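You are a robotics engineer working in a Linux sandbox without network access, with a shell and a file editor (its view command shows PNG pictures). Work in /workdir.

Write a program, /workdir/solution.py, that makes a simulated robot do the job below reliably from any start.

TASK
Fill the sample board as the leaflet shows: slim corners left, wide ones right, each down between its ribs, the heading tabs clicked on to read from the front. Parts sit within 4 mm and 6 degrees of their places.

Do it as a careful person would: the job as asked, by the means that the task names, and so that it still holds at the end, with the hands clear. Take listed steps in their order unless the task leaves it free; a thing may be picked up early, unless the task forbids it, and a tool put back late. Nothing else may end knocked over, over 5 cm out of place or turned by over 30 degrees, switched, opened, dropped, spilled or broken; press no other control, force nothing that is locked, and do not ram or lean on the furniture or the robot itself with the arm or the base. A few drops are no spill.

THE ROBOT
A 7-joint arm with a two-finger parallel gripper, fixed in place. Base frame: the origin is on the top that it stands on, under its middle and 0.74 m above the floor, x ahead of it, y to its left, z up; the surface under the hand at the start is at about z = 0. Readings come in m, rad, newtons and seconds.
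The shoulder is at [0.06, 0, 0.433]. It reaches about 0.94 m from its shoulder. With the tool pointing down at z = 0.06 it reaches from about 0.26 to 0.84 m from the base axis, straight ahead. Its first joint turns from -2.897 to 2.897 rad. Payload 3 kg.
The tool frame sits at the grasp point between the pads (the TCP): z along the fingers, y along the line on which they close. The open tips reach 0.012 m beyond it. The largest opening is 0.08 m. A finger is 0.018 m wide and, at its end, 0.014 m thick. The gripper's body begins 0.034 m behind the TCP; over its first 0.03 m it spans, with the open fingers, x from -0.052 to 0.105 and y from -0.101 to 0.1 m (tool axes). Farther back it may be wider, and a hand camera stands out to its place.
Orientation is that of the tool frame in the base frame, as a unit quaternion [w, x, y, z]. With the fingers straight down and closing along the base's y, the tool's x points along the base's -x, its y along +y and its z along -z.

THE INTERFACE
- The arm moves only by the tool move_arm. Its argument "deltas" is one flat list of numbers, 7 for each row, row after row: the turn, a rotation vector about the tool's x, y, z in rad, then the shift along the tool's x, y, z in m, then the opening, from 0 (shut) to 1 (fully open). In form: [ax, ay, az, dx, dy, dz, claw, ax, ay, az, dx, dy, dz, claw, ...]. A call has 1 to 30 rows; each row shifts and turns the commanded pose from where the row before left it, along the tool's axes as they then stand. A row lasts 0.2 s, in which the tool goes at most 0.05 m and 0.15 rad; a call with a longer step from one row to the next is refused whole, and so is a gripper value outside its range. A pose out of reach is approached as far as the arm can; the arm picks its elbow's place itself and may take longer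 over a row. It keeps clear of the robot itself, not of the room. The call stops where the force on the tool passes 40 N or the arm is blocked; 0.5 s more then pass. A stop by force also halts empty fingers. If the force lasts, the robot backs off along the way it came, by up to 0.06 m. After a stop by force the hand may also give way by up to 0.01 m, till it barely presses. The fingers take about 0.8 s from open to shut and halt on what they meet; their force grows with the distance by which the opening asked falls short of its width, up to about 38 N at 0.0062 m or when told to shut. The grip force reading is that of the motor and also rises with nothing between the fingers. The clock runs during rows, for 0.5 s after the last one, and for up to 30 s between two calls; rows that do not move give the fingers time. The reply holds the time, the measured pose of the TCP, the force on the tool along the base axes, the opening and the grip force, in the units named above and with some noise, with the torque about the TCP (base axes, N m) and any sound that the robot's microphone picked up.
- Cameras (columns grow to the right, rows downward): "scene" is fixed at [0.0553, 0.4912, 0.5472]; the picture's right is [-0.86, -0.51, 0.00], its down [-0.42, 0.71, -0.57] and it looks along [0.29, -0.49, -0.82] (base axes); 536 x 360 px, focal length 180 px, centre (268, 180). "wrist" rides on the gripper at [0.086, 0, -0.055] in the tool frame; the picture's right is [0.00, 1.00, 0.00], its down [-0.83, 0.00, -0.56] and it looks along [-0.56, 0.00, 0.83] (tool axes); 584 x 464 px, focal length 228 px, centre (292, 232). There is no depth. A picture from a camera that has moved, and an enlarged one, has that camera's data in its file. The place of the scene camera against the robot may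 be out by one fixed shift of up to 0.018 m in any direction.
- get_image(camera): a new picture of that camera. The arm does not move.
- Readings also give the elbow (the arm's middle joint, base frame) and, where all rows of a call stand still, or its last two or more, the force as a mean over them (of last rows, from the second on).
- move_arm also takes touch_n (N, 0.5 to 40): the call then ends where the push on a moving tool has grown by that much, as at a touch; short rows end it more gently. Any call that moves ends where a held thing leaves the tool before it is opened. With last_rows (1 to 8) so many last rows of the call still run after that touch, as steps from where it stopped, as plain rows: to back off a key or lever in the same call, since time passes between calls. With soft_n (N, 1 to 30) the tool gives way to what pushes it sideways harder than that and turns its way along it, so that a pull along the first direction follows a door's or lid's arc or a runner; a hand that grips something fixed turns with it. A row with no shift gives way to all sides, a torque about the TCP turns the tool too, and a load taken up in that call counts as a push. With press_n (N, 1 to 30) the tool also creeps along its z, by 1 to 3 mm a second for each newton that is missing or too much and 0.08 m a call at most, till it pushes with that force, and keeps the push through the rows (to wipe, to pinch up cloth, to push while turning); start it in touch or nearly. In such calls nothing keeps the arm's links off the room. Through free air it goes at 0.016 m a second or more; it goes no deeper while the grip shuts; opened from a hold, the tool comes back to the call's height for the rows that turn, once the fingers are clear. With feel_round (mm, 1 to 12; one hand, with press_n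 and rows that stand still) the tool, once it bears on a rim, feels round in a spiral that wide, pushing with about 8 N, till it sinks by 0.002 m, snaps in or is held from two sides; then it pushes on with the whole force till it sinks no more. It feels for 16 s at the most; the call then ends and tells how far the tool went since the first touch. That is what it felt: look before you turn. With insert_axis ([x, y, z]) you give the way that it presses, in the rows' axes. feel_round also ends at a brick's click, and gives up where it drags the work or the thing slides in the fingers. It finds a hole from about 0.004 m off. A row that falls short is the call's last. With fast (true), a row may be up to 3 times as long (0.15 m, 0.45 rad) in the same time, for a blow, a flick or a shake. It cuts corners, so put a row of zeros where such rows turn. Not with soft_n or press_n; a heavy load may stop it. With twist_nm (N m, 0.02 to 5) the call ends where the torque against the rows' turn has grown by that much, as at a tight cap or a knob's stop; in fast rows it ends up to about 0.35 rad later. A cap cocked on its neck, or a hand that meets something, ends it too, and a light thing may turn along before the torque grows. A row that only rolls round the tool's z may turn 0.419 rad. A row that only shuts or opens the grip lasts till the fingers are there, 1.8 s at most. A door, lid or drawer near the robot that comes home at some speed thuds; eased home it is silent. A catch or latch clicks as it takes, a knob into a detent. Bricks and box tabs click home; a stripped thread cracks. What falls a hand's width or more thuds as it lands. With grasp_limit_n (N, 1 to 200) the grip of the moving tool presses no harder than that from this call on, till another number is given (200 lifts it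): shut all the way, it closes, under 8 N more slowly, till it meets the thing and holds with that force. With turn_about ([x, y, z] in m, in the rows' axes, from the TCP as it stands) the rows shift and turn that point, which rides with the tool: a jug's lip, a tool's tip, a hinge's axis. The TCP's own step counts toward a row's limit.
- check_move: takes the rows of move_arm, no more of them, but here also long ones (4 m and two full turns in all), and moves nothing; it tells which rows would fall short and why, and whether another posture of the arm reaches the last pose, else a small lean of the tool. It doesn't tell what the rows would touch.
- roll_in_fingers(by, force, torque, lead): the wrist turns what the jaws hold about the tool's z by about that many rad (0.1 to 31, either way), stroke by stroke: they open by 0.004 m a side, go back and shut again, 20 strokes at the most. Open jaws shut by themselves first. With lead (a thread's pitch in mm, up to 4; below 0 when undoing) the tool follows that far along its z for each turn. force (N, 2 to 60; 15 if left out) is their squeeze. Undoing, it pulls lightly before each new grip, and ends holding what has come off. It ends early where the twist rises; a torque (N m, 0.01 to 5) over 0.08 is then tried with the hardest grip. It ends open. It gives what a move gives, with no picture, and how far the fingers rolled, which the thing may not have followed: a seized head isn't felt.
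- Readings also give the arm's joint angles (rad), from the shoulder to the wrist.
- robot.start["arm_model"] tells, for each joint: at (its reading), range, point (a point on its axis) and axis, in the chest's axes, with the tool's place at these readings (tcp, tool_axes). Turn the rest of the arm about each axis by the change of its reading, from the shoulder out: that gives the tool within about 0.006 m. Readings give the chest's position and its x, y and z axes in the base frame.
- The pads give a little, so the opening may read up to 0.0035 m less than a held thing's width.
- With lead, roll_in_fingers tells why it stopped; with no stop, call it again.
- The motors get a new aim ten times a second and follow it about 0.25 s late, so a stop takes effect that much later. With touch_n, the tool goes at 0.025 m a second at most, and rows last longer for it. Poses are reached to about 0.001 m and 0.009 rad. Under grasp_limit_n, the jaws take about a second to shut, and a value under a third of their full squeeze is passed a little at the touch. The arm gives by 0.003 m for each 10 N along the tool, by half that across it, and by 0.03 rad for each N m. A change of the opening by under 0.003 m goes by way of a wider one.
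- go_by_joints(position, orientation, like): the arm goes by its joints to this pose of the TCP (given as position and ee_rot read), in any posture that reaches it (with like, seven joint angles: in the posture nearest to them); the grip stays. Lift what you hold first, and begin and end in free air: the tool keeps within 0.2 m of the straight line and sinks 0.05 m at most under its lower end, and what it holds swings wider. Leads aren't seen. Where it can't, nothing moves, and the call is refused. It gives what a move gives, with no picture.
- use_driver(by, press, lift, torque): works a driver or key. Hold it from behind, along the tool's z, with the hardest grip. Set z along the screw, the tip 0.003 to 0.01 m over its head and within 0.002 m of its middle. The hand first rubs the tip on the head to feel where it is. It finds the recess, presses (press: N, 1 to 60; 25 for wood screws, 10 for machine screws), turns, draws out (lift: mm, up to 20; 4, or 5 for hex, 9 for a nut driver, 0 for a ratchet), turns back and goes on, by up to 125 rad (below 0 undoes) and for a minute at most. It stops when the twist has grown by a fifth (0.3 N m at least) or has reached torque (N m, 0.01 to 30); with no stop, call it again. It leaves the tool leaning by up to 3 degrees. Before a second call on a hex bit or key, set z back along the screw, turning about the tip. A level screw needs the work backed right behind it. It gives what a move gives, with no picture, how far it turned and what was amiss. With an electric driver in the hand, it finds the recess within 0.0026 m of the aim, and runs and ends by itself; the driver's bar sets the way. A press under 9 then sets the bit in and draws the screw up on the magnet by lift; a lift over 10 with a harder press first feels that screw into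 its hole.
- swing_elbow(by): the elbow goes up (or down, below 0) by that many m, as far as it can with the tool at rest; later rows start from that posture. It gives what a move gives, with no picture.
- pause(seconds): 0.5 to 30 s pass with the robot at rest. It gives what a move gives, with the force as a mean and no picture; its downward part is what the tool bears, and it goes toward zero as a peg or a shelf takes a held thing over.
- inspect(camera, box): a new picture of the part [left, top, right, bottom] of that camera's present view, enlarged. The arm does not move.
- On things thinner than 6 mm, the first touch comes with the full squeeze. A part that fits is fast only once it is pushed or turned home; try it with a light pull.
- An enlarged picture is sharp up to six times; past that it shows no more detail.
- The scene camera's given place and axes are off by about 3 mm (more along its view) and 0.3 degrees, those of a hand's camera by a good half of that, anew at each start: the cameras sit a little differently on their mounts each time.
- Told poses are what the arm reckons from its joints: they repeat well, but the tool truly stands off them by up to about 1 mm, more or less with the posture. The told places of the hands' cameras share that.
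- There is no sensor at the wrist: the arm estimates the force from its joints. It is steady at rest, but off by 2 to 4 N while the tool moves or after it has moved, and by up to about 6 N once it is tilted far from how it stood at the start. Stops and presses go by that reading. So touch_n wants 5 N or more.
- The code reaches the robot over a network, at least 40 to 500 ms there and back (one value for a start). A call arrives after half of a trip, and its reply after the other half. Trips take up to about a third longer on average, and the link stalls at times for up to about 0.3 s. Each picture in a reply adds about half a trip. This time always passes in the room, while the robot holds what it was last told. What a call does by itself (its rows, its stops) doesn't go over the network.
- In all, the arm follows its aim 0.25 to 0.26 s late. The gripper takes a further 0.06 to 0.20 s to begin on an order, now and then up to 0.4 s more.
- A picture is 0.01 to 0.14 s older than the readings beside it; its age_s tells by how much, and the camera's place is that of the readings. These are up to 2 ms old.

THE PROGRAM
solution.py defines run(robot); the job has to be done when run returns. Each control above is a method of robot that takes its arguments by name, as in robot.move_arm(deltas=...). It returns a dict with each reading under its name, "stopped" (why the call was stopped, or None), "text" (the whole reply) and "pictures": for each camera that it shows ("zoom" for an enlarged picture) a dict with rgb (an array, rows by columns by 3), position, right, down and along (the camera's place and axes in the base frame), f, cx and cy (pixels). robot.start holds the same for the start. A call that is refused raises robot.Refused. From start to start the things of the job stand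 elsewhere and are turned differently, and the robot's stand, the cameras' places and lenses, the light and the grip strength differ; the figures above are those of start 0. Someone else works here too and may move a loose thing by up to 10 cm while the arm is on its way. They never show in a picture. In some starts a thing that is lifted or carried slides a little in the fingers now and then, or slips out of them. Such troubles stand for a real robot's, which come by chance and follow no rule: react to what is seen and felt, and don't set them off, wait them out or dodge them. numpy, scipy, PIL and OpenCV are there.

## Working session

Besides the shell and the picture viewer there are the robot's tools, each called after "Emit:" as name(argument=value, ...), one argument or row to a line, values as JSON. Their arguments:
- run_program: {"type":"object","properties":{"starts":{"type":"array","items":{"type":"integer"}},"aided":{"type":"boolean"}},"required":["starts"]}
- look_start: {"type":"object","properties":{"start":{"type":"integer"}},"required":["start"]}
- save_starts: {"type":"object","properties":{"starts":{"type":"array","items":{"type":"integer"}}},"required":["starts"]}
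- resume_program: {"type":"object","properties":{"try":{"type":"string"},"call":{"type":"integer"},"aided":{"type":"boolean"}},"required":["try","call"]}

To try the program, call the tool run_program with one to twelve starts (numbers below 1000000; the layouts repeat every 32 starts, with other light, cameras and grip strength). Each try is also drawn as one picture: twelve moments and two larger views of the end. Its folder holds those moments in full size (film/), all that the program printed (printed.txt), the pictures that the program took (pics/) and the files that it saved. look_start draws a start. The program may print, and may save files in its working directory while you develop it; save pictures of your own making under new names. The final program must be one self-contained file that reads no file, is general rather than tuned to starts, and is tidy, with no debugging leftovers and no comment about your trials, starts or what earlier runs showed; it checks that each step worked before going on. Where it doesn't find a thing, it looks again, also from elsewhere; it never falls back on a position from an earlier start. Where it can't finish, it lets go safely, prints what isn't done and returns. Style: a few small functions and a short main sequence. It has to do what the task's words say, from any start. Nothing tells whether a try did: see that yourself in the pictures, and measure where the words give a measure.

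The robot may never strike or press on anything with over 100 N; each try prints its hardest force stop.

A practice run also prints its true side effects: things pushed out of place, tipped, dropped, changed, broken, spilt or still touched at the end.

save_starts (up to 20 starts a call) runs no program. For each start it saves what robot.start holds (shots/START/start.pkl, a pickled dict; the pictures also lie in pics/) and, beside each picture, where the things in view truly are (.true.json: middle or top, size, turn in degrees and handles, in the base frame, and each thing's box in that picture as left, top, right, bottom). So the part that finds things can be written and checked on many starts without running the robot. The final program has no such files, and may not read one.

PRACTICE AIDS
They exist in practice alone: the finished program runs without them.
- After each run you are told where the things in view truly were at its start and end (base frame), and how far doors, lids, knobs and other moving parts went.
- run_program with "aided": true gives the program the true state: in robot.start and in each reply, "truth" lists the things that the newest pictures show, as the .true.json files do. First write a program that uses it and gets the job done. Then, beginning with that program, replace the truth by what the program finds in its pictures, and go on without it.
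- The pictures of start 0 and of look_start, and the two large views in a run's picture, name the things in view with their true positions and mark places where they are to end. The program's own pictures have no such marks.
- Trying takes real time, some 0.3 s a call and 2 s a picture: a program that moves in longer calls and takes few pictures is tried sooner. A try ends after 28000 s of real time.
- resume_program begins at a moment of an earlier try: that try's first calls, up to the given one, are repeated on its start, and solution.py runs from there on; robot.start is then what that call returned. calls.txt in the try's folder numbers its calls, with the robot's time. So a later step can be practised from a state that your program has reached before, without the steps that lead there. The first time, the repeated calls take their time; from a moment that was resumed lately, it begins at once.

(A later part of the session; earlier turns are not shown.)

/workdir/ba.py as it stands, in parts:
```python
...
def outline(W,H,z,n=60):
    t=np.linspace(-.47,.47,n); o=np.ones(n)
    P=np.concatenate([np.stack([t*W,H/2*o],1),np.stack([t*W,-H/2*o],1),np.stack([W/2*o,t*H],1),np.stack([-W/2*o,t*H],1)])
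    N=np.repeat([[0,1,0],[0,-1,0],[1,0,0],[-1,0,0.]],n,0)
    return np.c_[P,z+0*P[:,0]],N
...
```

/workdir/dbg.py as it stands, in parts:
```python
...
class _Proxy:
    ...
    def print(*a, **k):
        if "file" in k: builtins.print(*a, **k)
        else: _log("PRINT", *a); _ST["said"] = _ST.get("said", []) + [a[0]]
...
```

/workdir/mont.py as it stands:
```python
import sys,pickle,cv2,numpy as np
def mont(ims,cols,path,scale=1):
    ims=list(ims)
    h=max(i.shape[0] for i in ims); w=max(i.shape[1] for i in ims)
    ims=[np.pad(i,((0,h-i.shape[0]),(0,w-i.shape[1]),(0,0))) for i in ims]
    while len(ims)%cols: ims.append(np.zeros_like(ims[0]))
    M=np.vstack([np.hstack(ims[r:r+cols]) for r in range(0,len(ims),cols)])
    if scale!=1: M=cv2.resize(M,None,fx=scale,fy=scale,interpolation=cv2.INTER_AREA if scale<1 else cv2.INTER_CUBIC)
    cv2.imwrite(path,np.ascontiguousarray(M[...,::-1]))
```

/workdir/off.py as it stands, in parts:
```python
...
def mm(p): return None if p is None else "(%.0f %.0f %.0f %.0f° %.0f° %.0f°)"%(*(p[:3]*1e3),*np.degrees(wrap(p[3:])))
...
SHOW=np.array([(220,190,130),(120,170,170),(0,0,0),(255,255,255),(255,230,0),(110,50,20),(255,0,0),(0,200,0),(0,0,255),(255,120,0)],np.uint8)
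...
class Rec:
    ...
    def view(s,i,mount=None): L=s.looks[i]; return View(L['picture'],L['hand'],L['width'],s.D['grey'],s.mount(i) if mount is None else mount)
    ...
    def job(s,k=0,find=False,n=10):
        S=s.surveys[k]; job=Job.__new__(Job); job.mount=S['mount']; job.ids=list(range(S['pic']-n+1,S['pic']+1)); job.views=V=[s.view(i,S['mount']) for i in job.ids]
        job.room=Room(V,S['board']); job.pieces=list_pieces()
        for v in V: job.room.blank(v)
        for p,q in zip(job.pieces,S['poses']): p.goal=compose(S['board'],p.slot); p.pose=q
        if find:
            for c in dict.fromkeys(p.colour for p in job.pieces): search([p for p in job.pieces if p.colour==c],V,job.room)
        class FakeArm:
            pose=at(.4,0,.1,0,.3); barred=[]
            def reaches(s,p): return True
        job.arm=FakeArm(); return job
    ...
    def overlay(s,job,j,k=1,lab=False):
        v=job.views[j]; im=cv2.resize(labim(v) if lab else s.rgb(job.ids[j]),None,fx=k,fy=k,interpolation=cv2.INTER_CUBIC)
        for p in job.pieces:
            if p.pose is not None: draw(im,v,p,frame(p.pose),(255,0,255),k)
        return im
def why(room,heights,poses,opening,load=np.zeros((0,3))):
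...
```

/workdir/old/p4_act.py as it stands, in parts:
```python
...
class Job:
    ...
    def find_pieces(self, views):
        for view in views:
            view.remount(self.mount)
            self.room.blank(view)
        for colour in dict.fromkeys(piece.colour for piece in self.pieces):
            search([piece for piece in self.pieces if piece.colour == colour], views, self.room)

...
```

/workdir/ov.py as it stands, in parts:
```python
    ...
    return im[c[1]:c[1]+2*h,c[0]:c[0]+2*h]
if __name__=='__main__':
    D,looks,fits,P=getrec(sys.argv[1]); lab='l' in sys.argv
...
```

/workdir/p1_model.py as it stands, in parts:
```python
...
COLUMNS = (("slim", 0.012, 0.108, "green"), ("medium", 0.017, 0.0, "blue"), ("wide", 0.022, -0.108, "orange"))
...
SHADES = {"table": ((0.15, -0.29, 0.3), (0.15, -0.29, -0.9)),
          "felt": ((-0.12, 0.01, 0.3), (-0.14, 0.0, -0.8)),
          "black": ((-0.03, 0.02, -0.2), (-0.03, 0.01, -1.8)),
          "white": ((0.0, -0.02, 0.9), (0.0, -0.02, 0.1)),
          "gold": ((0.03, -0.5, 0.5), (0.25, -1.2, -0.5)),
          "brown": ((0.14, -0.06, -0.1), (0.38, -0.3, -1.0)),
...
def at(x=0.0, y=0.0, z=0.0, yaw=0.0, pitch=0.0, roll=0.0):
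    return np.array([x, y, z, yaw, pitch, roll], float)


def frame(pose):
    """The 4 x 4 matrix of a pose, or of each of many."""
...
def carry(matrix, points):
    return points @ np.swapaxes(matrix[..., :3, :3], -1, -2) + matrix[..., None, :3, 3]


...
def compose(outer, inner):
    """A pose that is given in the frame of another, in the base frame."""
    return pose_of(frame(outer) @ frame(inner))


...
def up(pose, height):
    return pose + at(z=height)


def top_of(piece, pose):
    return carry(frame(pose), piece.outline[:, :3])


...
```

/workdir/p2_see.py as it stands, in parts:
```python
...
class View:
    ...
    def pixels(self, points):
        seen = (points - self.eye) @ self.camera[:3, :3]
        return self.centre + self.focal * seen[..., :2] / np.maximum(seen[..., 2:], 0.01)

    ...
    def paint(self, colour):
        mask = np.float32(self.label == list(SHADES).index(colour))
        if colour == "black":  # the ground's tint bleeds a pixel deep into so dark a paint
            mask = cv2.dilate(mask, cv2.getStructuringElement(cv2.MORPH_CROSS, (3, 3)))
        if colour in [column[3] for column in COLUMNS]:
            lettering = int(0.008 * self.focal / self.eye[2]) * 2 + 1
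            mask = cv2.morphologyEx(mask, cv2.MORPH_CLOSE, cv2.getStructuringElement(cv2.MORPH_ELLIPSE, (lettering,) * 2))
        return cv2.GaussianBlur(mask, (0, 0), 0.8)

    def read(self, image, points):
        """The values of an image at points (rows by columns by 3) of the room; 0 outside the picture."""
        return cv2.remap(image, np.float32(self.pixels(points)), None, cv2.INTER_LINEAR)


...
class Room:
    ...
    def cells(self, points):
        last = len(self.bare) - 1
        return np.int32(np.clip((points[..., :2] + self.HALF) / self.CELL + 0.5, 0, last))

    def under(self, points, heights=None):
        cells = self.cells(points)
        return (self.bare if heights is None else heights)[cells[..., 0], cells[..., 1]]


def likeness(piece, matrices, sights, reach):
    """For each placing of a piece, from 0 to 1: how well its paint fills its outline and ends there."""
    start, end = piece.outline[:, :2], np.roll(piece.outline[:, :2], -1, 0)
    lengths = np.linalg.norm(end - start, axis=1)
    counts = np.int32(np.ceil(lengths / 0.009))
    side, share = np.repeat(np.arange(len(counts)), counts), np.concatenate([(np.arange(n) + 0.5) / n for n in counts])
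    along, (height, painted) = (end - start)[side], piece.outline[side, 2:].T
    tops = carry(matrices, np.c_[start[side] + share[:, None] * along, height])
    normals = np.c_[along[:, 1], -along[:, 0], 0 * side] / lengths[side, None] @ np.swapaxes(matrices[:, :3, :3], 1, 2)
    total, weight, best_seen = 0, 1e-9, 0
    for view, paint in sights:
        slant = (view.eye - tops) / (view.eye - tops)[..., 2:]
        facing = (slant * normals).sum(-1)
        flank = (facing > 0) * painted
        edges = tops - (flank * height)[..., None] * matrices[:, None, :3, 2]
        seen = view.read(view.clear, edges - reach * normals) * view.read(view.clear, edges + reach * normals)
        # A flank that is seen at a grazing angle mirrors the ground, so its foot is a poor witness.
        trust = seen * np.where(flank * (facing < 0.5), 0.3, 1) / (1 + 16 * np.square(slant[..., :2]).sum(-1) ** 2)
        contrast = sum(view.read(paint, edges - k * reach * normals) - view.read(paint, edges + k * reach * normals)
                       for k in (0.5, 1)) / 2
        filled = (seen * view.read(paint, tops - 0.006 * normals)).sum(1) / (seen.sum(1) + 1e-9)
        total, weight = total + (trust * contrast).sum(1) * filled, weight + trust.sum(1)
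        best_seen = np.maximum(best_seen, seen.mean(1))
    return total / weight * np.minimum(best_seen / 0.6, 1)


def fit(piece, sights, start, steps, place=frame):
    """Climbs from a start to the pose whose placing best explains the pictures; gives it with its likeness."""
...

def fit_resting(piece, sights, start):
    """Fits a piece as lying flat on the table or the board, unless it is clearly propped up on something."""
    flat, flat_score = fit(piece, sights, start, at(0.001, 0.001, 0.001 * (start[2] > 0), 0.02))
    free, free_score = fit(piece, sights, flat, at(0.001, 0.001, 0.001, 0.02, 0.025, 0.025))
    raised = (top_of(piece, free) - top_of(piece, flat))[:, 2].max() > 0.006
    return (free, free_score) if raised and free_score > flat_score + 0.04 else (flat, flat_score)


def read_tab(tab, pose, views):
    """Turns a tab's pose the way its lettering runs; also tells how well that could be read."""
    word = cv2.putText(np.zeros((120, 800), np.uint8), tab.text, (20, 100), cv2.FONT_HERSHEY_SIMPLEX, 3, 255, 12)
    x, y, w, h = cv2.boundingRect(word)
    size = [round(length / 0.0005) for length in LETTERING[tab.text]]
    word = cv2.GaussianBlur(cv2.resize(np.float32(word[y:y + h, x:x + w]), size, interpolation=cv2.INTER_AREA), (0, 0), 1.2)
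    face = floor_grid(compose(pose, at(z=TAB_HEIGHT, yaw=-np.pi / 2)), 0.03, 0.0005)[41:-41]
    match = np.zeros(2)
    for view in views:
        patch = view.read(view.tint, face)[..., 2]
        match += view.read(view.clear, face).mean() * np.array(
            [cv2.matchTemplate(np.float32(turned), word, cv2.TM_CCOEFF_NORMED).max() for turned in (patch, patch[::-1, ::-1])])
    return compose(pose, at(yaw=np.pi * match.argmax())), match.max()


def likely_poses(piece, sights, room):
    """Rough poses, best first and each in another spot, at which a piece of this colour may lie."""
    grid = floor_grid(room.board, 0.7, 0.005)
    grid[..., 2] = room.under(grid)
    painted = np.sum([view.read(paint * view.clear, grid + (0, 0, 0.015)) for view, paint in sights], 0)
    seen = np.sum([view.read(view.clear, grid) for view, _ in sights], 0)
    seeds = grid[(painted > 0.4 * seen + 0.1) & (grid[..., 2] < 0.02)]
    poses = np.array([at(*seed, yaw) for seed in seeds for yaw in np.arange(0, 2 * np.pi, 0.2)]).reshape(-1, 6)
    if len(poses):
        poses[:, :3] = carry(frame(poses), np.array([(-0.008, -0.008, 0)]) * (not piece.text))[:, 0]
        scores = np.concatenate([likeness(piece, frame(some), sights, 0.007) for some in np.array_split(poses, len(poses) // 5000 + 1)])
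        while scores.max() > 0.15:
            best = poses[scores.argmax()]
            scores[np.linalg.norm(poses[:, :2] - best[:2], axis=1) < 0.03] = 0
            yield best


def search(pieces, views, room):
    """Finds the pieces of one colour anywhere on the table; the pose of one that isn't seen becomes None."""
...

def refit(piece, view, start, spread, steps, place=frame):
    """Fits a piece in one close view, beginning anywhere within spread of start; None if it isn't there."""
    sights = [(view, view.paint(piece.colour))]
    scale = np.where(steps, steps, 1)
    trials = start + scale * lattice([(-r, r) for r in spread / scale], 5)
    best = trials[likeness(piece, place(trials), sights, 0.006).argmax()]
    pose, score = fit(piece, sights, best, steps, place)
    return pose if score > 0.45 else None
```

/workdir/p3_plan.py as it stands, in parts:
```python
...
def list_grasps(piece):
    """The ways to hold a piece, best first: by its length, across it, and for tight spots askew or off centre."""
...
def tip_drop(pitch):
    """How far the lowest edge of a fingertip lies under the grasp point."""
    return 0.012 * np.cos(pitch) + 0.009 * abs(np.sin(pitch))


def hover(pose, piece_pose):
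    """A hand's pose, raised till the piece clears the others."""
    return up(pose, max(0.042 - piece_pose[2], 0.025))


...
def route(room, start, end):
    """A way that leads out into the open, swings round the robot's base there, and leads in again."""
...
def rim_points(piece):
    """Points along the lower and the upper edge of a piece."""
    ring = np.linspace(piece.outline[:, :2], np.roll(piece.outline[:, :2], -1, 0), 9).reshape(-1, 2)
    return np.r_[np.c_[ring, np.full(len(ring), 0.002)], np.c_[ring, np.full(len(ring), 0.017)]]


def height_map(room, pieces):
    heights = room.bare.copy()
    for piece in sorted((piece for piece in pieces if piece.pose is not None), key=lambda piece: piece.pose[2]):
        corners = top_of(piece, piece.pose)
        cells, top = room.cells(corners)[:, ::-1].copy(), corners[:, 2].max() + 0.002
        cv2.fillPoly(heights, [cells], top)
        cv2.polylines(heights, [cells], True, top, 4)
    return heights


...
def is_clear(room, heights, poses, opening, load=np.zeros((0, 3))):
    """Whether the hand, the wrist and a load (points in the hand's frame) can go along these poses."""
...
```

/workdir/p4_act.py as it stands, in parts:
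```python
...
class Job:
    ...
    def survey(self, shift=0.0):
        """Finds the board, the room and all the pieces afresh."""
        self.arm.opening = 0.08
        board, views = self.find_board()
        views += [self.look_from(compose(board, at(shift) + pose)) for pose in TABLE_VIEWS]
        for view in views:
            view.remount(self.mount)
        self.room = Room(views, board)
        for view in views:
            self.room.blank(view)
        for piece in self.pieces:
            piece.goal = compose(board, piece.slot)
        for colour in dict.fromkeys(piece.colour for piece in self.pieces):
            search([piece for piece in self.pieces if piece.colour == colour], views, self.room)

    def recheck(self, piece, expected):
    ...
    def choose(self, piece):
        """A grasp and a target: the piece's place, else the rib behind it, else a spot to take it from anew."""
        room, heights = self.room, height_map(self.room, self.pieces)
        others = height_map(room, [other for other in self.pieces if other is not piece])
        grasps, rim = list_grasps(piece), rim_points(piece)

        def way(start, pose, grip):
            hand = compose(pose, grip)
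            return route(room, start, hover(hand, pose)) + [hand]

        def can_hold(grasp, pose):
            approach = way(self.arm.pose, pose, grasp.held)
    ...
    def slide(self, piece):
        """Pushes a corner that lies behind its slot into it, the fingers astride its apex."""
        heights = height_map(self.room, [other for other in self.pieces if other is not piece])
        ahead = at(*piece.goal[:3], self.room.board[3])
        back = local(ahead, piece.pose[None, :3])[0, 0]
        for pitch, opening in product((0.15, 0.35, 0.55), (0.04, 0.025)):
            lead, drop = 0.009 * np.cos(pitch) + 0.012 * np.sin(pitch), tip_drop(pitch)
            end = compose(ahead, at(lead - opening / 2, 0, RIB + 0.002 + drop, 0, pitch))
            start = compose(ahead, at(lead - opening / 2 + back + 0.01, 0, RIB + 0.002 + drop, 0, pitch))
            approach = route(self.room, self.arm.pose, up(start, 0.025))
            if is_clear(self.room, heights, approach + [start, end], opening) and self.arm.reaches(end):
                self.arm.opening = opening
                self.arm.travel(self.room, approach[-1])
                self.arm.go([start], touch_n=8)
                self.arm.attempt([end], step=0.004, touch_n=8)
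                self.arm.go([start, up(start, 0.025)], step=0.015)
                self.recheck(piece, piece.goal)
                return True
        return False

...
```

View /workdir/v/a.png

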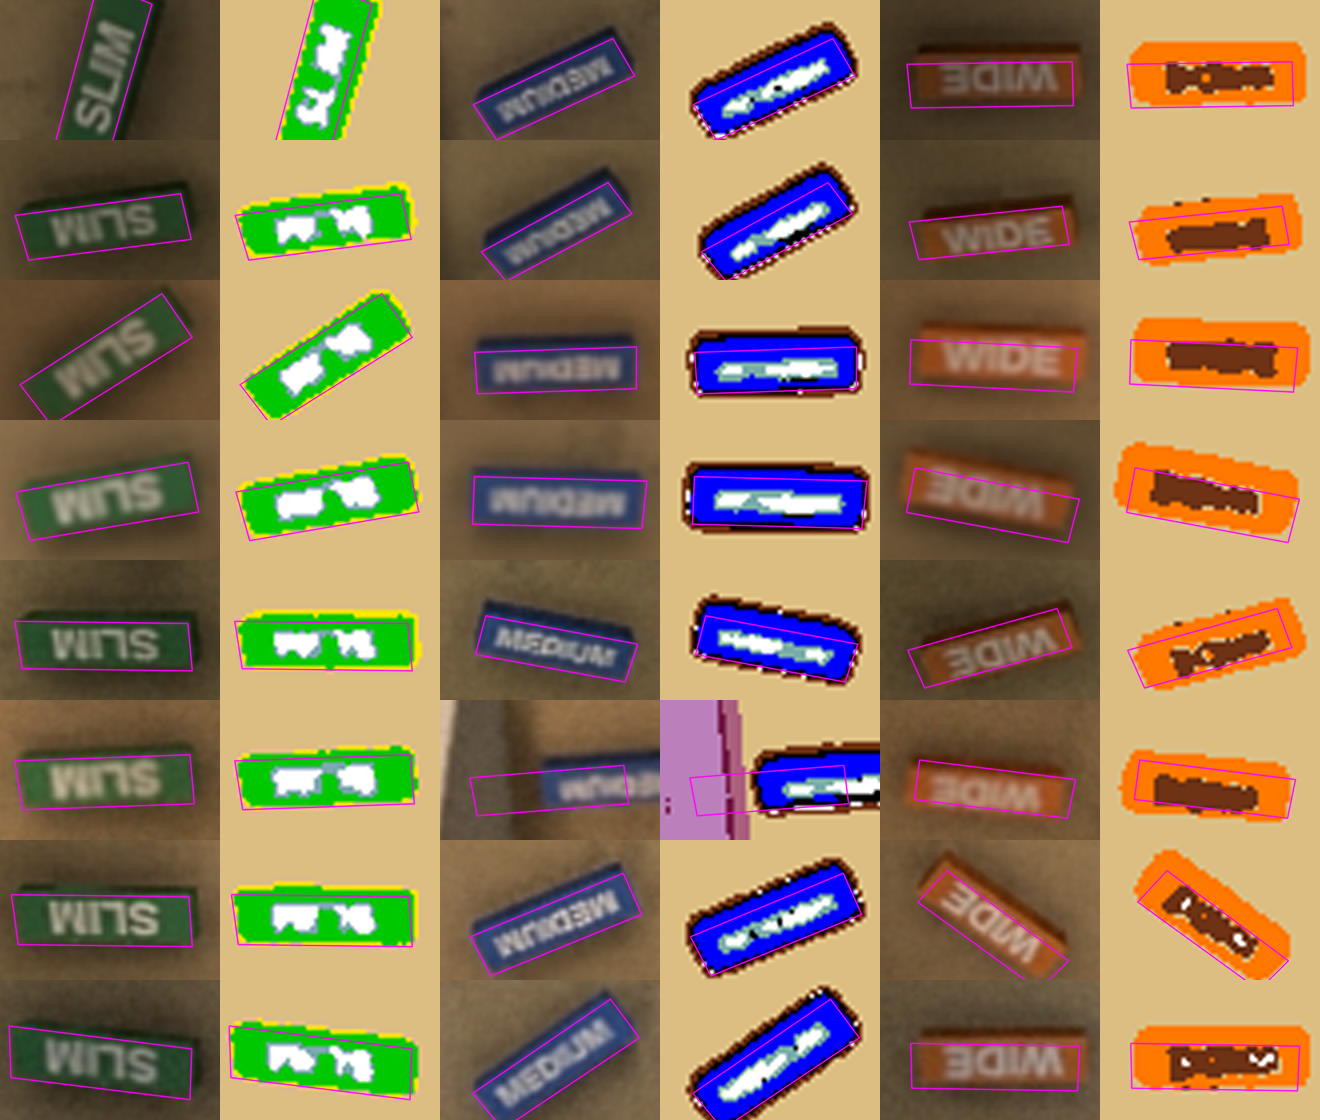

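```bash
cd /workdir && python - <<'EOF'
import re
s=open('p2_see.py').read()
s=s.replace('''        if colour == "black":  # the ground's tint bleeds a pixel deep into so dark a paint
''','''        if colour in ("black", "blue", "green"):  # the wood's tint bleeds a pixel deep into these
''')
s=s.replace('''    def read(self, image, points):''','''    def steepness(self, points):
        """How well points are seen, from 1 (from straight above) down to 0 (from the side)."""
        return 1 / (1 + 16 * (np.square(self.eye - points)[..., :2].sum(-1) / np.square(self.eye[2] - points[..., 2])) ** 2)

    def read(self, image, points):''')
s=s.replace('''0.3, 1) / (1 + 16 * np.square(slant[..., :2]).sum(-1) ** 2)''','''0.3, 1) * view.steepness(tops)''')
s=s.replace('''    painted = np.sum([view.read(paint * view.clear, grid + (0, 0, 0.015)) for view, paint in sights], 0)
    seen = np.sum([view.read(view.clear, grid) for view, _ in sights], 0)
    seeds = grid[(painted > 0.4 * seen + 0.1) & (grid[..., 2] < 0.02)]
''','''    votes = sum(view.steepness(grid) * view.read((paint - 0.4) * view.clear, grid + (0, 0, 0.015)) for view, paint in sights)
    seeds = grid[(votes > 0.01) & (grid[..., 2] < 0.02)]
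''')
open('p2_see.py','w').write(s)
EOF
cat > t6.py <<'EOF'
import off
from off import *
def fr(piece, sights, start):
    flat, flat_score = fit(piece, sights, start, at(0.001, 0.001, 0.001 * (start[2] > 0), 0.02))
    free, free_score = fit(piece, sights, flat, at(0.001, 0.001, 0.001, 0.02, 0.025, 0.025))
    LOG[(piece.name,tuple(flat))]=(flat_score,free_score,(top_of(piece, free) - top_of(piece, flat))[:, 2].max())
    return flat,flat_score
off.fit_resting=fr
for s in [0,1,2,3,4,6,7,8,9,10,11,12]:
    LOG={}; t=time.time(); R=Rec(16,s); job=R.job(find=True)
    L=[(p.name,)+LOG.get((p.name,tuple(p.pose)),(0,0,0)) if p.pose is not None else (p.name,-1,-1,0) for p in job.pieces]
    for i,p in enumerate(job.pieces):
        if p.text and p.pose is not None:
            L[i]=[(p.name,)+v for k,v in LOG.items() if k[0]==p.name and np.linalg.norm(np.array(k[1][:2])-p.pose[:2])<1e-6][0]
    print(s,'%.0fs'%(time.time()-t),'min %.2f'%min(l[1] for l in L),[(n,round(a,2),round(b,2),round(r*1e3)) for n,a,b,r in L if b>a+.05 or a<.55])
EOF
python t6.py
```

```text
0 21s min 0.62 [('medium gold corner', np.float64(0.73), np.float64(0.78), 7), ('medium black corner', np.float64(0.67), np.float64(0.72), 1)]
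1 22s min 0.64 [('wide white corner', np.float64(0.73), np.float64(0.78), 4), ('wide tab', np.float64(0.68), np.float64(0.73), 9)]
2 21s min 0.58 [('wide black corner', np.float64(0.61), np.float64(0.66), -3)]
3 31s min 0.52 [('slim gold corner', np.float64(0.68), np.float64(0.77), 9), ('slim black corner', np.float64(0.62), np.float64(0.68), 1), ('wide gold corner', np.float64(0.55), np.float64(0.61), 11), ('wide tab', np.float64(0.52), np.float64(0.54), 3)]
4 20s min 0.60 []
6 21s min 0.51 [('slim gold corner', np.float64(0.71), np.float64(0.8), 7), ('medium black corner', np.float64(0.66), np.float64(0.73), 0), ('medium tab', np.float64(0.51), np.float64(0.56), -2), ('wide tab', np.float64(0.56), np.float64(0.65), 11)]
7 21s min 0.64 [('wide tab', np.float64(0.64), np.float64(0.7), 14)]
8 22s min 0.67 [('medium white corner', np.float64(0.72), np.float64(0.78), 4)]
9 22s min 0.61 [('medium white corner', np.float64(0.69), np.float64(0.76), 3)]
10 22s min 0.64 []
11 22s min 0.60 [('medium black corner', np.float64(0.65), np.float64(0.72), -1)]
12 21s min 0.57 [('slim black corner', np.float64(0.57), np.float64(0.62), -2), ('medium white corner', np.float64(0.65), np.float64(0.7), 4), ('medium black corner', np.float64(0.64), np.float64(0.7), 0)]
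```

```bash
cd /workdir && sed -i 's/free_score > flat_score + 0.04/free_score > flat_score + 0.13/' p2_see.py && cat > t6.py <<'EOF'
import off
from off import *
R=Rec(16,6); job=R.job(); p=job.pieces[-2]
sights=[(v,v.paint('blue')) for v in job.views]
for r in islice(likely_poses(p,sights,job.room),4): 
    q,s=fit_resting(p,sights,r); print(mm(r),likeness(p,frame(r[None]),sights,.007),mm(q),s)
search([p],job.views,job.room); print(mm(p.pose))
crops=[]
for j,(v,pa) in enumerate(sights):
    c=np.int32(v.pixels(p.pose[:3])); 
    if v.read(v.clear,top_of(p,p.pose)[None]).any():
        print(j,v.steepness(p.pose[:3]))
        a=R.overlay(job,j,4); b=R.overlay(job,j,4,True); d=cv2.resize(np.uint8(np.dstack([pa*255,pa*255,v.clear*255])),None,fx=4,fy=4)
        crops+=[im[max(4*c[1]-100,0):4*c[1]+100,max(4*c[0]-160,0):4*c[0]+160] for im in (a,b,d)]
mont(crops,3,'v/a.png')
EOF
python t6.py
```

```text
(677 361 0 92° 0° 0°) [0.68066029] (678 362 0 94° 0° 0°) 0.5029403517382673
(672 396 0 92° 0° 0°) [0.56231506] (677 391 0 93° 0° 0°) 0.4945891519024201
(678 362 0 -86° 0° 0°)
7 0.21934234520387763
```

View /workdir/v/a.png

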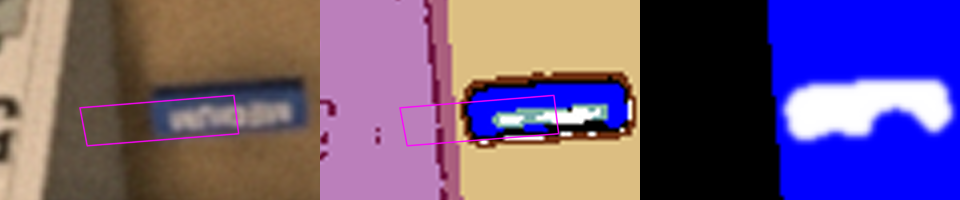

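```bash
cd /workdir && python - <<'EOF'
s=open('p2_see.py').read()
old=s[s.index('        if colour in [column[3] for column in COLUMNS]:'):s.index('        return cv2.GaussianBlur(mask, (0, 0), 0.8)')]
new='''        if colour in [column[3] for column in COLUMNS]:  # a tab's lettering is filled in
            lettering = int(0.006 * self.focal / self.eye[2]) * 2 + 1
            mask = cv2.morphologyEx(mask, cv2.MORPH_CLOSE, cv2.getStructuringElement(cv2.MORPH_ELLIPSE, (lettering,) * 2))
            for patch in cv2.findContours(np.uint8(mask), cv2.RETR_EXTERNAL, cv2.CHAIN_APPROX_SIMPLE)[0]:
                if cv2.contourArea(patch) > 0.6 * cv2.contourArea(cv2.convexHull(patch)):
                    cv2.fillConvexPoly(mask, cv2.convexHull(patch), 1)
'''
s=s.replace(old,new)
open('p2_see.py','w').write(s)
EOF
python t6.py; cat > t7.py <<'EOF'
import off
from off import *
import pickle
for s in [0,1,2,3,4,6,7,8,9,10,11,12]:
    R=Rec(16,s); job=R.job(find=True)
    R.D['rec'][[i for i,r in enumerate(R.D['rec']) if r['kind']=='survey'][0]]['poses']=[p.pose for p in job.pieces]
    pickle.dump(R.D,open(f'runs/016_start{s}/rec.pkl','wb'))
    print('START',s,mm(job.room.board),[p.name for p in job.pieces if p.pose is None or p.pose[2]!=0],[round(likeness(p,frame(p.pose[None]),[(v,v.paint(p.colour)) for v in job.views],.003)[0].item(),2) for p in job.pieces[-3:]],flush=True)
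    t=time.time()
    for p in job.pieces:
        for k in range(3):
            t0=time.time()
            try: g,T=job.choose(p)
            except Trouble as e: print('   NO WAY',p.name,mm(p.pose),'%.1fs'%(time.time()-t0)); break
            if T is not p.goal: print('   ',p.name,mm(p.pose),'grasp',mm(g.pose),'->',mm(T) if T[2]==0 else 'behind %.0f'%(np.linalg.norm((T-p.goal)[:2])*1e3),'%.1fs'%(time.time()-t0))
            p.pose=T
            if T[2]>0: p.pose=p.goal; break
EOF
python t7.py
```

```text
(677 391 0 -85° 0° 0°) [0.92820845] (677 390 0 -87° 0° 0°) 0.6784608370943225
(681 361 0 103° 0° 0°) [0.70687349] (679 363 0 97° 0° 0°) 0.5558571198824926
(678 421 0 -96° 0° 0°) [0.27021902] (677 394 1 -92° -8° 9°) 0.6995728637124441
(677 390 0 -87° 0° 0°)
7 0.23513097599104718
START 0 (349 234 0 3° 0° 0°) [] [0.81, 0.7, 0.58]
    medium tab (632 505 0 -60° 0° 0°) grasp (-22 0 15 0° 0° 0°) -> (250 475 0 -87° 0° 0°) 0.2s
    wide tab (629 -74 0 -87° 0° 0°) grasp (0 0 15 -180° 0° 0°) -> (550 -75 0 -87° 0° 0°) 0.1s
START 1 (293 235 0 1° 0° 0°) ['medium tab', 'wide tab'] [0.73, 0.71, 0.73]
    wide red corner (539 486 0 136° 0° 0°) grasp (11 33 18 -180° 0° 0°) -> (250 475 0 136° 0° 0°) 0.5s
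    wide red corner (250 475 0 136° 0° 0°) grasp (33 1 21 -90° 32° 0°) -> behind 34 0.3s
    medium tab (663 532 5 -54° 3° 11°) grasp (-23 0 17 0° -14° 0°) -> (250 475 0 -89° 0° 0°) 0.6s
    wide tab (634 -106 18 94° 4° -13°) grasp (0 0 15 90° 0° 0°) -> (550 -100 0 -89° 0° 0°) 0.1s
START 2 (364 285 0 -3° 0° 0°) ['slim tab'] [0.76, 0.73, 0.53]
    slim tab (537 -90 4 -60° 5° -11°) grasp (0 0 15 90° 0° 0°) -> (525 -50 0 -93° 0° 0°) 0.1s
   NO WAY medium tab (674 564 0 -92° 0° 0°) 0.7s
    wide tab (606 -3 0 86° 0° 0°) grasp (0 0 15 0° 0° 0°) -> (550 0 0 -93° 0° 0°) 0.1s
START 3 (347 -163 0 -49° 0° 0°) [] [0.73, 0.73, 0.48]
    medium tab (737 -119 0 -141° 0° 0°) grasp (-2 0 17 -180° 17° 0°) -> (575 -50 0 -139° 0° 0°) 0.1s
    wide tab (295 -533 0 -152° 0° 0°) grasp (0 0 15 -180° 0° 0°) -> (250 -475 0 -139° 0° 0°) 0.1s
START 4 (307 233 0 0° 0° 0°) ['medium tab', 'wide tab'] [0.75, 0.67, 0.64]
    wide red corner (555 503 0 131° 0° 0°) grasp (33 1 21 -90° 32° 0°) -> behind 20 0.3s
    slim tab (530 -182 0 -90° 0° 0°) grasp (0 0 15 0° 0° 0°) -> (500 -150 0 -90° 0° 0°) 0.1s
    medium tab (635 563 5 75° 3° -5°) grasp (0 2 17 90° 17° 0°) -> (500 275 0 -90° 0° 0°) 0.1s
    wide tab (614 -86 16 -74° 1° 5°) grasp (0 0 15 90° 0° 0°) -> (550 -75 0 -90° 0° 0°) 0.1s
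START 6 (330 135 0 -1° 0° 0°) ['wide tab'] [0.71, 0.68, 0.66]
    wide red corner (559 406 0 139° 0° 0°) grasp (33 8 21 -90° 32° 0°) -> behind 12 0.2s
    medium tab (677 390 0 -87° 0° 0°) grasp (-15 -15 18 -140° 46° 0°) -> (150 325 0 -91° 0° 0°) 0.8s
    wide tab (639 -154 19 -100° -6° 6°) grasp (25 0 18 0° 32° 0°) -> (550 -150 0 -91° 0° 0°) 0.2s
START 7 (344 332 0 -1° 0° 0°) ['wide tab'] [0.73, 0.68, 0.64]
   NO WAY medium black corner (215 89 0 128° 0° 0°) 1.2s
    wide red corner (541 586 0 137° 0° 0°) grasp (4 33 18 -180° 0° 0°) -> behind 12 0.3s
    slim tab (534 -66 0 -92° 0° 0°) grasp (0 0 15 0° 0° 0°) -> (525 -25 0 -91° 0° 0°) 0.1s
    medium tab (610 630 0 -66° 0° 0°) grasp (0 0 15 0° 0° 0°) -> (150 500 0 -91° 0° 0°) 0.1s
    wide tab (650 24 8 -127° 3° 8°) grasp (0 2 17 90° 17° 0°) -> (575 0 0 -91° 0° 0°) 0.1s
START 8 (353 296 0 -1° 0° 0°) [] [0.69, 0.74, 0.61]
    slim tab (528 -118 0 -98° 0° 0°) grasp (0 0 15 0° 0° 0°) -> (525 -75 0 -91° 0° 0°) 0.1s
    medium tab (602 574 0 125° 0° 0°) grasp (0 0 15 -180° 0° 0°) -> (175 500 0 -91° 0° 0°) 0.1s
    wide tab (604 9 0 -91° 0° 0°) grasp (0 0 15 -180° 0° 0°) -> (550 0 0 -91° 0° 0°) 0.1s
START 9 (303 249 0 1° 0° 0°) ['medium tab'] [0.75, 0.71, 0.51]
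    wide red corner (556 502 0 127° 0° 0°) grasp (13 33 20 -0° 17° 0°) -> (200 500 0 136° 0° 0°) 0.3s
    wide red corner (200 500 0 136° 0° 0°) grasp (33 1 21 -90° 32° 0°) -> behind 20 0.2s
    medium tab (616 553 14 -104° -9° 5°) grasp (0 0 15 90° 0° 0°) -> (500 275 0 -89° 0° 0°) 0.1s
    wide tab (580 -43 0 -97° 0° 0°) grasp (0 0 15 -180° 0° 0°) -> (550 -75 0 -89° 0° 0°) 0.1s
START 10 (272 278 0 4° 0° 0°) ['medium tab', 'wide tab'] [0.73, 0.71, 0.67]
    wide red corner (490 534 0 136° 0° 0°) grasp (33 13 20 90° 17° 0°) -> (125 500 0 139° 0° 0°) 0.4s
    wide red corner (125 500 0 139° 0° 0°) grasp (33 2 20 -90° 17° 0°) -> behind 27 0.2s
   NO WAY medium tab (610 556 8 -104° 4° 10°) 0.7s
    wide tab (590 13 15 -73° -3° 7°) grasp (1 -0 17 166° -14° 0°) -> (575 -50 0 -86° 0° 0°) 0.2s
START 11 (335 141 0 -5° 0° 0°) ['wide tab'] [0.75, 0.72, 0.63]
    wide red corner (552 416 0 130° 0° 0°) grasp (33 8 21 -90° 32° 0°) -> behind 12 0.3s
    medium tab (657 405 0 -28° 0° 0°) grasp (-25 1 18 166° 32° 0°) -> (400 375 0 -95° 0° 0°) 0.2s
    wide tab (598 -191 10 -75° -14° 5°) grasp (0 0 15 -180° 0° 0°) -> (550 -150 0 -95° 0° 0°) 0.1s
START 12 (358 35 0 4° 0° 0°) [] [0.69, 0.71, 0.58]
    medium tab (648 315 0 -56° 0° 0°) grasp (-25 0 18 -180° 32° 0°) -> (500 275 0 -86° 0° 0°) 0.2s
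```

```bash
cd /workdir && python - <<'EOF'
s=open('p2_see.py').read()
old=s[s.index('def fit_resting('):s.index('def read_tab(')]
new='''def fit_resting(piece, sights, start):
    """Fits a piece as lying flat on the table or the board, unless it fits clearly better as propped up."""
    flat, flat_score = fit(piece, sights, start, at(0.001, 0.001, 0.001 * (start[2] > 0), 0.02))
    free, free_score = fit(piece, sights, flat, at(0.001, 0.001, 0.001, 0.02, 0.025, 0.025))
    raised = (top_of(piece, free) - top_of(piece, flat))[:, 2].max() > 0.006
    return (free, free_score) if raised and free_score > flat_score + 0.08 else (flat, flat_score)


'''
s=s.replace(old,new)
s=s.replace('''def refit(piece, view''','''def find_pieces(pieces, views, room):
    """Finds all the pieces; one with nothing under it lies flat, however it looks."""
    for colour in dict.fromkeys(piece.colour for piece in pieces):
        search([piece for piece in pieces if piece.colour == colour], views, room)
    for piece in pieces:
        if piece.pose is not None and piece.pose[2] != 0:
            props = room.under(carry(frame(piece.pose), rim_points(piece)), height_map(room, pieces, piece))
            if not ((props > 0.01) & (props < 0.06)).any():
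                sights = [(view, view.paint(piece.colour)) for view in views]
                piece.pose, _ = fit(piece, sights, piece.pose * (1, 1, 0, 1, 0, 0), at(0.001, 0.001, 0, 0.02))


def refit(piece, view''')
open('p2_see.py','w').write(s)
s=open('p3_plan.py').read()
s=s.replace('''def height_map(room, pieces):
    heights = room.bare.copy()
    for piece in sorted((piece for piece in pieces if piece.pose is not None), key=lambda piece: piece.pose[2]):''','''def height_map(room, pieces, without=None):
    heights = room.bare.copy()
    for piece in sorted((p for p in pieces if p.pose is not None and p is not without), key=lambda p: p.pose[2]):''')
open('p3_plan.py','w').write(s)
s=open('p4_act.py').read()
s=s.replace('''        for colour in dict.fromkeys(piece.colour for piece in self.pieces):
            search([piece for piece in self.pieces if piece.colour == colour], views, self.room)
''','''        find_pieces(self.pieces, views, self.room)
''')
s=s.replace("height_map(room, [other for other in self.pieces if other is not piece])","height_map(room, self.pieces, piece)")
s=s.replace("height_map(self.room, [other for other in self.pieces if other is not piece])","height_map(self.room, self.pieces, piece)")
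open('p4_act.py','w').write(s)
s=open('off.py').read()
s=s.replace("            for c in dict.fromkeys(p.colour for p in job.pieces): search([p for p in job.pieces if p.colour==c],V,job.room)","            find_pieces(job.pieces,V,job.room)")
open('off.py','w').write(s)
EOF
cat > t8.py <<'EOF'
from off import *
import pickle
def refind(run,s):
    R=Rec(run,s); job=R.job(find=True)
    R.D['rec'][[i for i,r in enumerate(R.D['rec']) if r['kind']=='survey'][0]]['poses']=[p.pose for p in job.pieces]
    pickle.dump(R.D,open(f'runs/{run:03d}_start{s}/rec.pkl','wb'))
    print(s,[(p.name,mm(p.pose)) for p in job.pieces if p.pose is None or p.pose[2]!=0],flush=True)
for s in sys.argv[2:]: refind(int(sys.argv[1]),int(s))
EOF
export OMP_NUM_THREADS=1 OPENBLAS_NUM_THREADS=1; python t8.py 16 0 1 2 3 4 6 & python t8.py 16 7 8 9 10 11 12; wait
cat > t9.py <<'EOF'
from off import *
def plot(job,path=None,extra=()):
    H=height_map(job.room,job.pieces); im=np.uint8(255-np.clip(H,0,.1)[...,None]*np.array([2000,2000,2000]))
    im=np.ascontiguousarray(im)
    def px(P): return job.room.cells(P)[:,::-1].copy()
    for p in job.pieces:
        if p.pose is not None: cv2.fillPoly(im,[px(top_of(p,p.pose))],SHOW[list(SHADES).index(p.colour)].tolist())
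        cv2.polylines(im,[px(top_of(p,p.goal))],True,(0,120,120),1)
    cv2.fillPoly(im,[px(np.array([(-.15,-.13,0),(.146,-.13,0),(.146,.217,0),(-.15,.217,0)]))],(150,150,200))
    return im[::-1,::-1][100:950,100:1500]
if __name__=='__main__':
    ims=[]
    for s,n in ((2,'medium tab'),(7,'medium black corner'),(10,'medium tab')):
        job=Rec(16,s).job(); p=[p for p in job.pieces if p.name==n][0]; ims.append(plot(job))
        print(s,mm(p.pose),job.room.left,job.room.back,job.room.foot,job.room.sides,mm(job.room.axes))
    mont(ims,2,'v/a.png',.55)
EOF
python t9.py
```

```text
0 []
7 []
8 []
1 []
9 []
2 []
10 []
3 []
11 []
4 []
12 []
6 []
2 (674 564 0 -92° 0° 0°) 0.7944222902262372 0.7478254971120386 0.550203382429868 (np.float64(0.07351601278963055), np.float64(0.4937196636660875)) (0 0 0 0° 0° 0°)
7 (215 89 0 128° 0° 0°) 0.8474404066911515 0.7462834371464347 0.5509857612265374 (np.float64(0.12578147042167867), np.float64(0.5435946015499569)) (0 0 0 0° 0° 0°)
10 (615 557 0 -106° 0° 0°) 0.7943621977848613 0.6977843295119734 0.5045032761135916 (np.float64(0.07140592649008423), np.float64(0.49223085140658174)) (0 0 0 0° 0° 0°)
```

View /workdir/v/a.png

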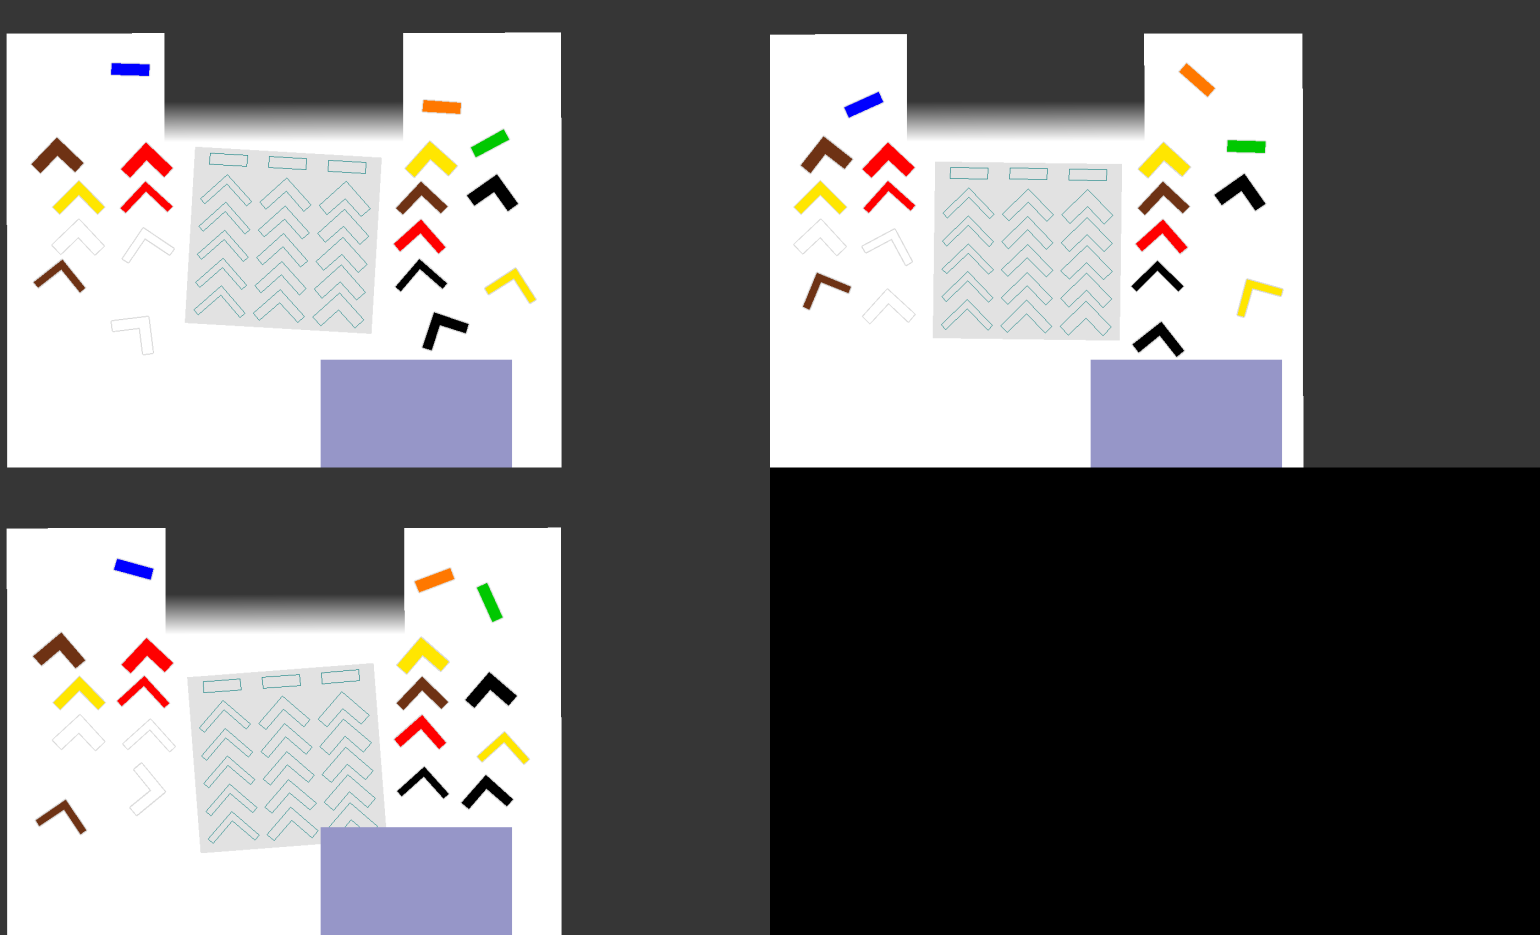

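```bash
cd /workdir && cat > t10.py <<'EOF'
from off import *
from collections import Counter
for s,n in ((2,'medium tab'),(7,'medium black corner'),(10,'medium tab')):
    job=Rec(16,s).job(); p=[p for p in job.pieces if p.name==n][0]
    for q in job.pieces[:job.pieces.index(p)]: q.pose=q.goal
    room=job.room; H=height_map(room,job.pieces); O=height_map(room,job.pieces,p)
    C=Counter()
    for g in list_grasps(p):
        h=compose(p.pose,g.pose); w=why(room,H,route(room,job.arm.pose,hover(h,p.pose))+[h],g.opening); C[w.split()[0]+(' plate' if 'plate' in w else '')]+=1
        if w=='ok': print('   ok',mm(h),mm(g.pose))
    print(s,C)
    # fingertip on top
    spots=[(x,0) for x in (0,.024,-.024)] if p.text else [(p.width/2,p.width/2),(.04,p.width/2),(p.width/2,.04)]
    n=Counter()
    for (x,y),yaw,pitch,side in product(spots,np.arange(0,6.28,np.pi/12),(0,.3,.55,.8),(0,.047,-.047)):
        P=carry(frame(p.pose),np.array([[x,y,p.outline[0,2]]]))[0]
        h=compose(at(*P,yaw),at(.006*np.sin(pitch),side,tip_drop(pitch),0,pitch))
        if is_clear(room,O,route(room,job.arm.pose,up(h,.03))+[h],.08 if side else 0): n[(pitch,side)]+=1
    print('  top',n)
EOF
python t10.py
```

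```text
2 Counter({'hand0': 638, 'fing2': 1, 'hand2': 1})
  top Counter({(0, 0.047): 8, (0.8, -0.047): 5, (0, -0.047): 5, (0.8, 0.047): 2, (0.8, 0): 2, (0.55, 0.047): 2, (0.3, -0.047): 2, (0.55, -0.047): 1})
7 Counter({'hand0 plate': 1136, 'hand1 plate': 91, 'fing0': 44, 'fing2': 16, 'fing1': 2, 'hand1': 1})
  top Counter({(0.8, 0.047): 18, (0.8, -0.047): 17, (0.55, 0.047): 13, (0.55, -0.047): 13, (0.55, 0): 11, (0.8, 0): 11, (0.3, 0.047): 6, (0.3, -0.047): 3, (0, -0.047): 1})
10 Counter({'hand0': 637, 'hand1': 2, 'hand2': 1})
  top Counter({(0, 0.047): 7, (0.8, -0.047): 7, (0.55, 0.047): 5, (0, -0.047): 5, (0.3, -0.047): 3, (0.8, 0): 2, (0.55, -0.047): 2, (0.8, 0.047): 2, (0.3, 0.047): 1})
```

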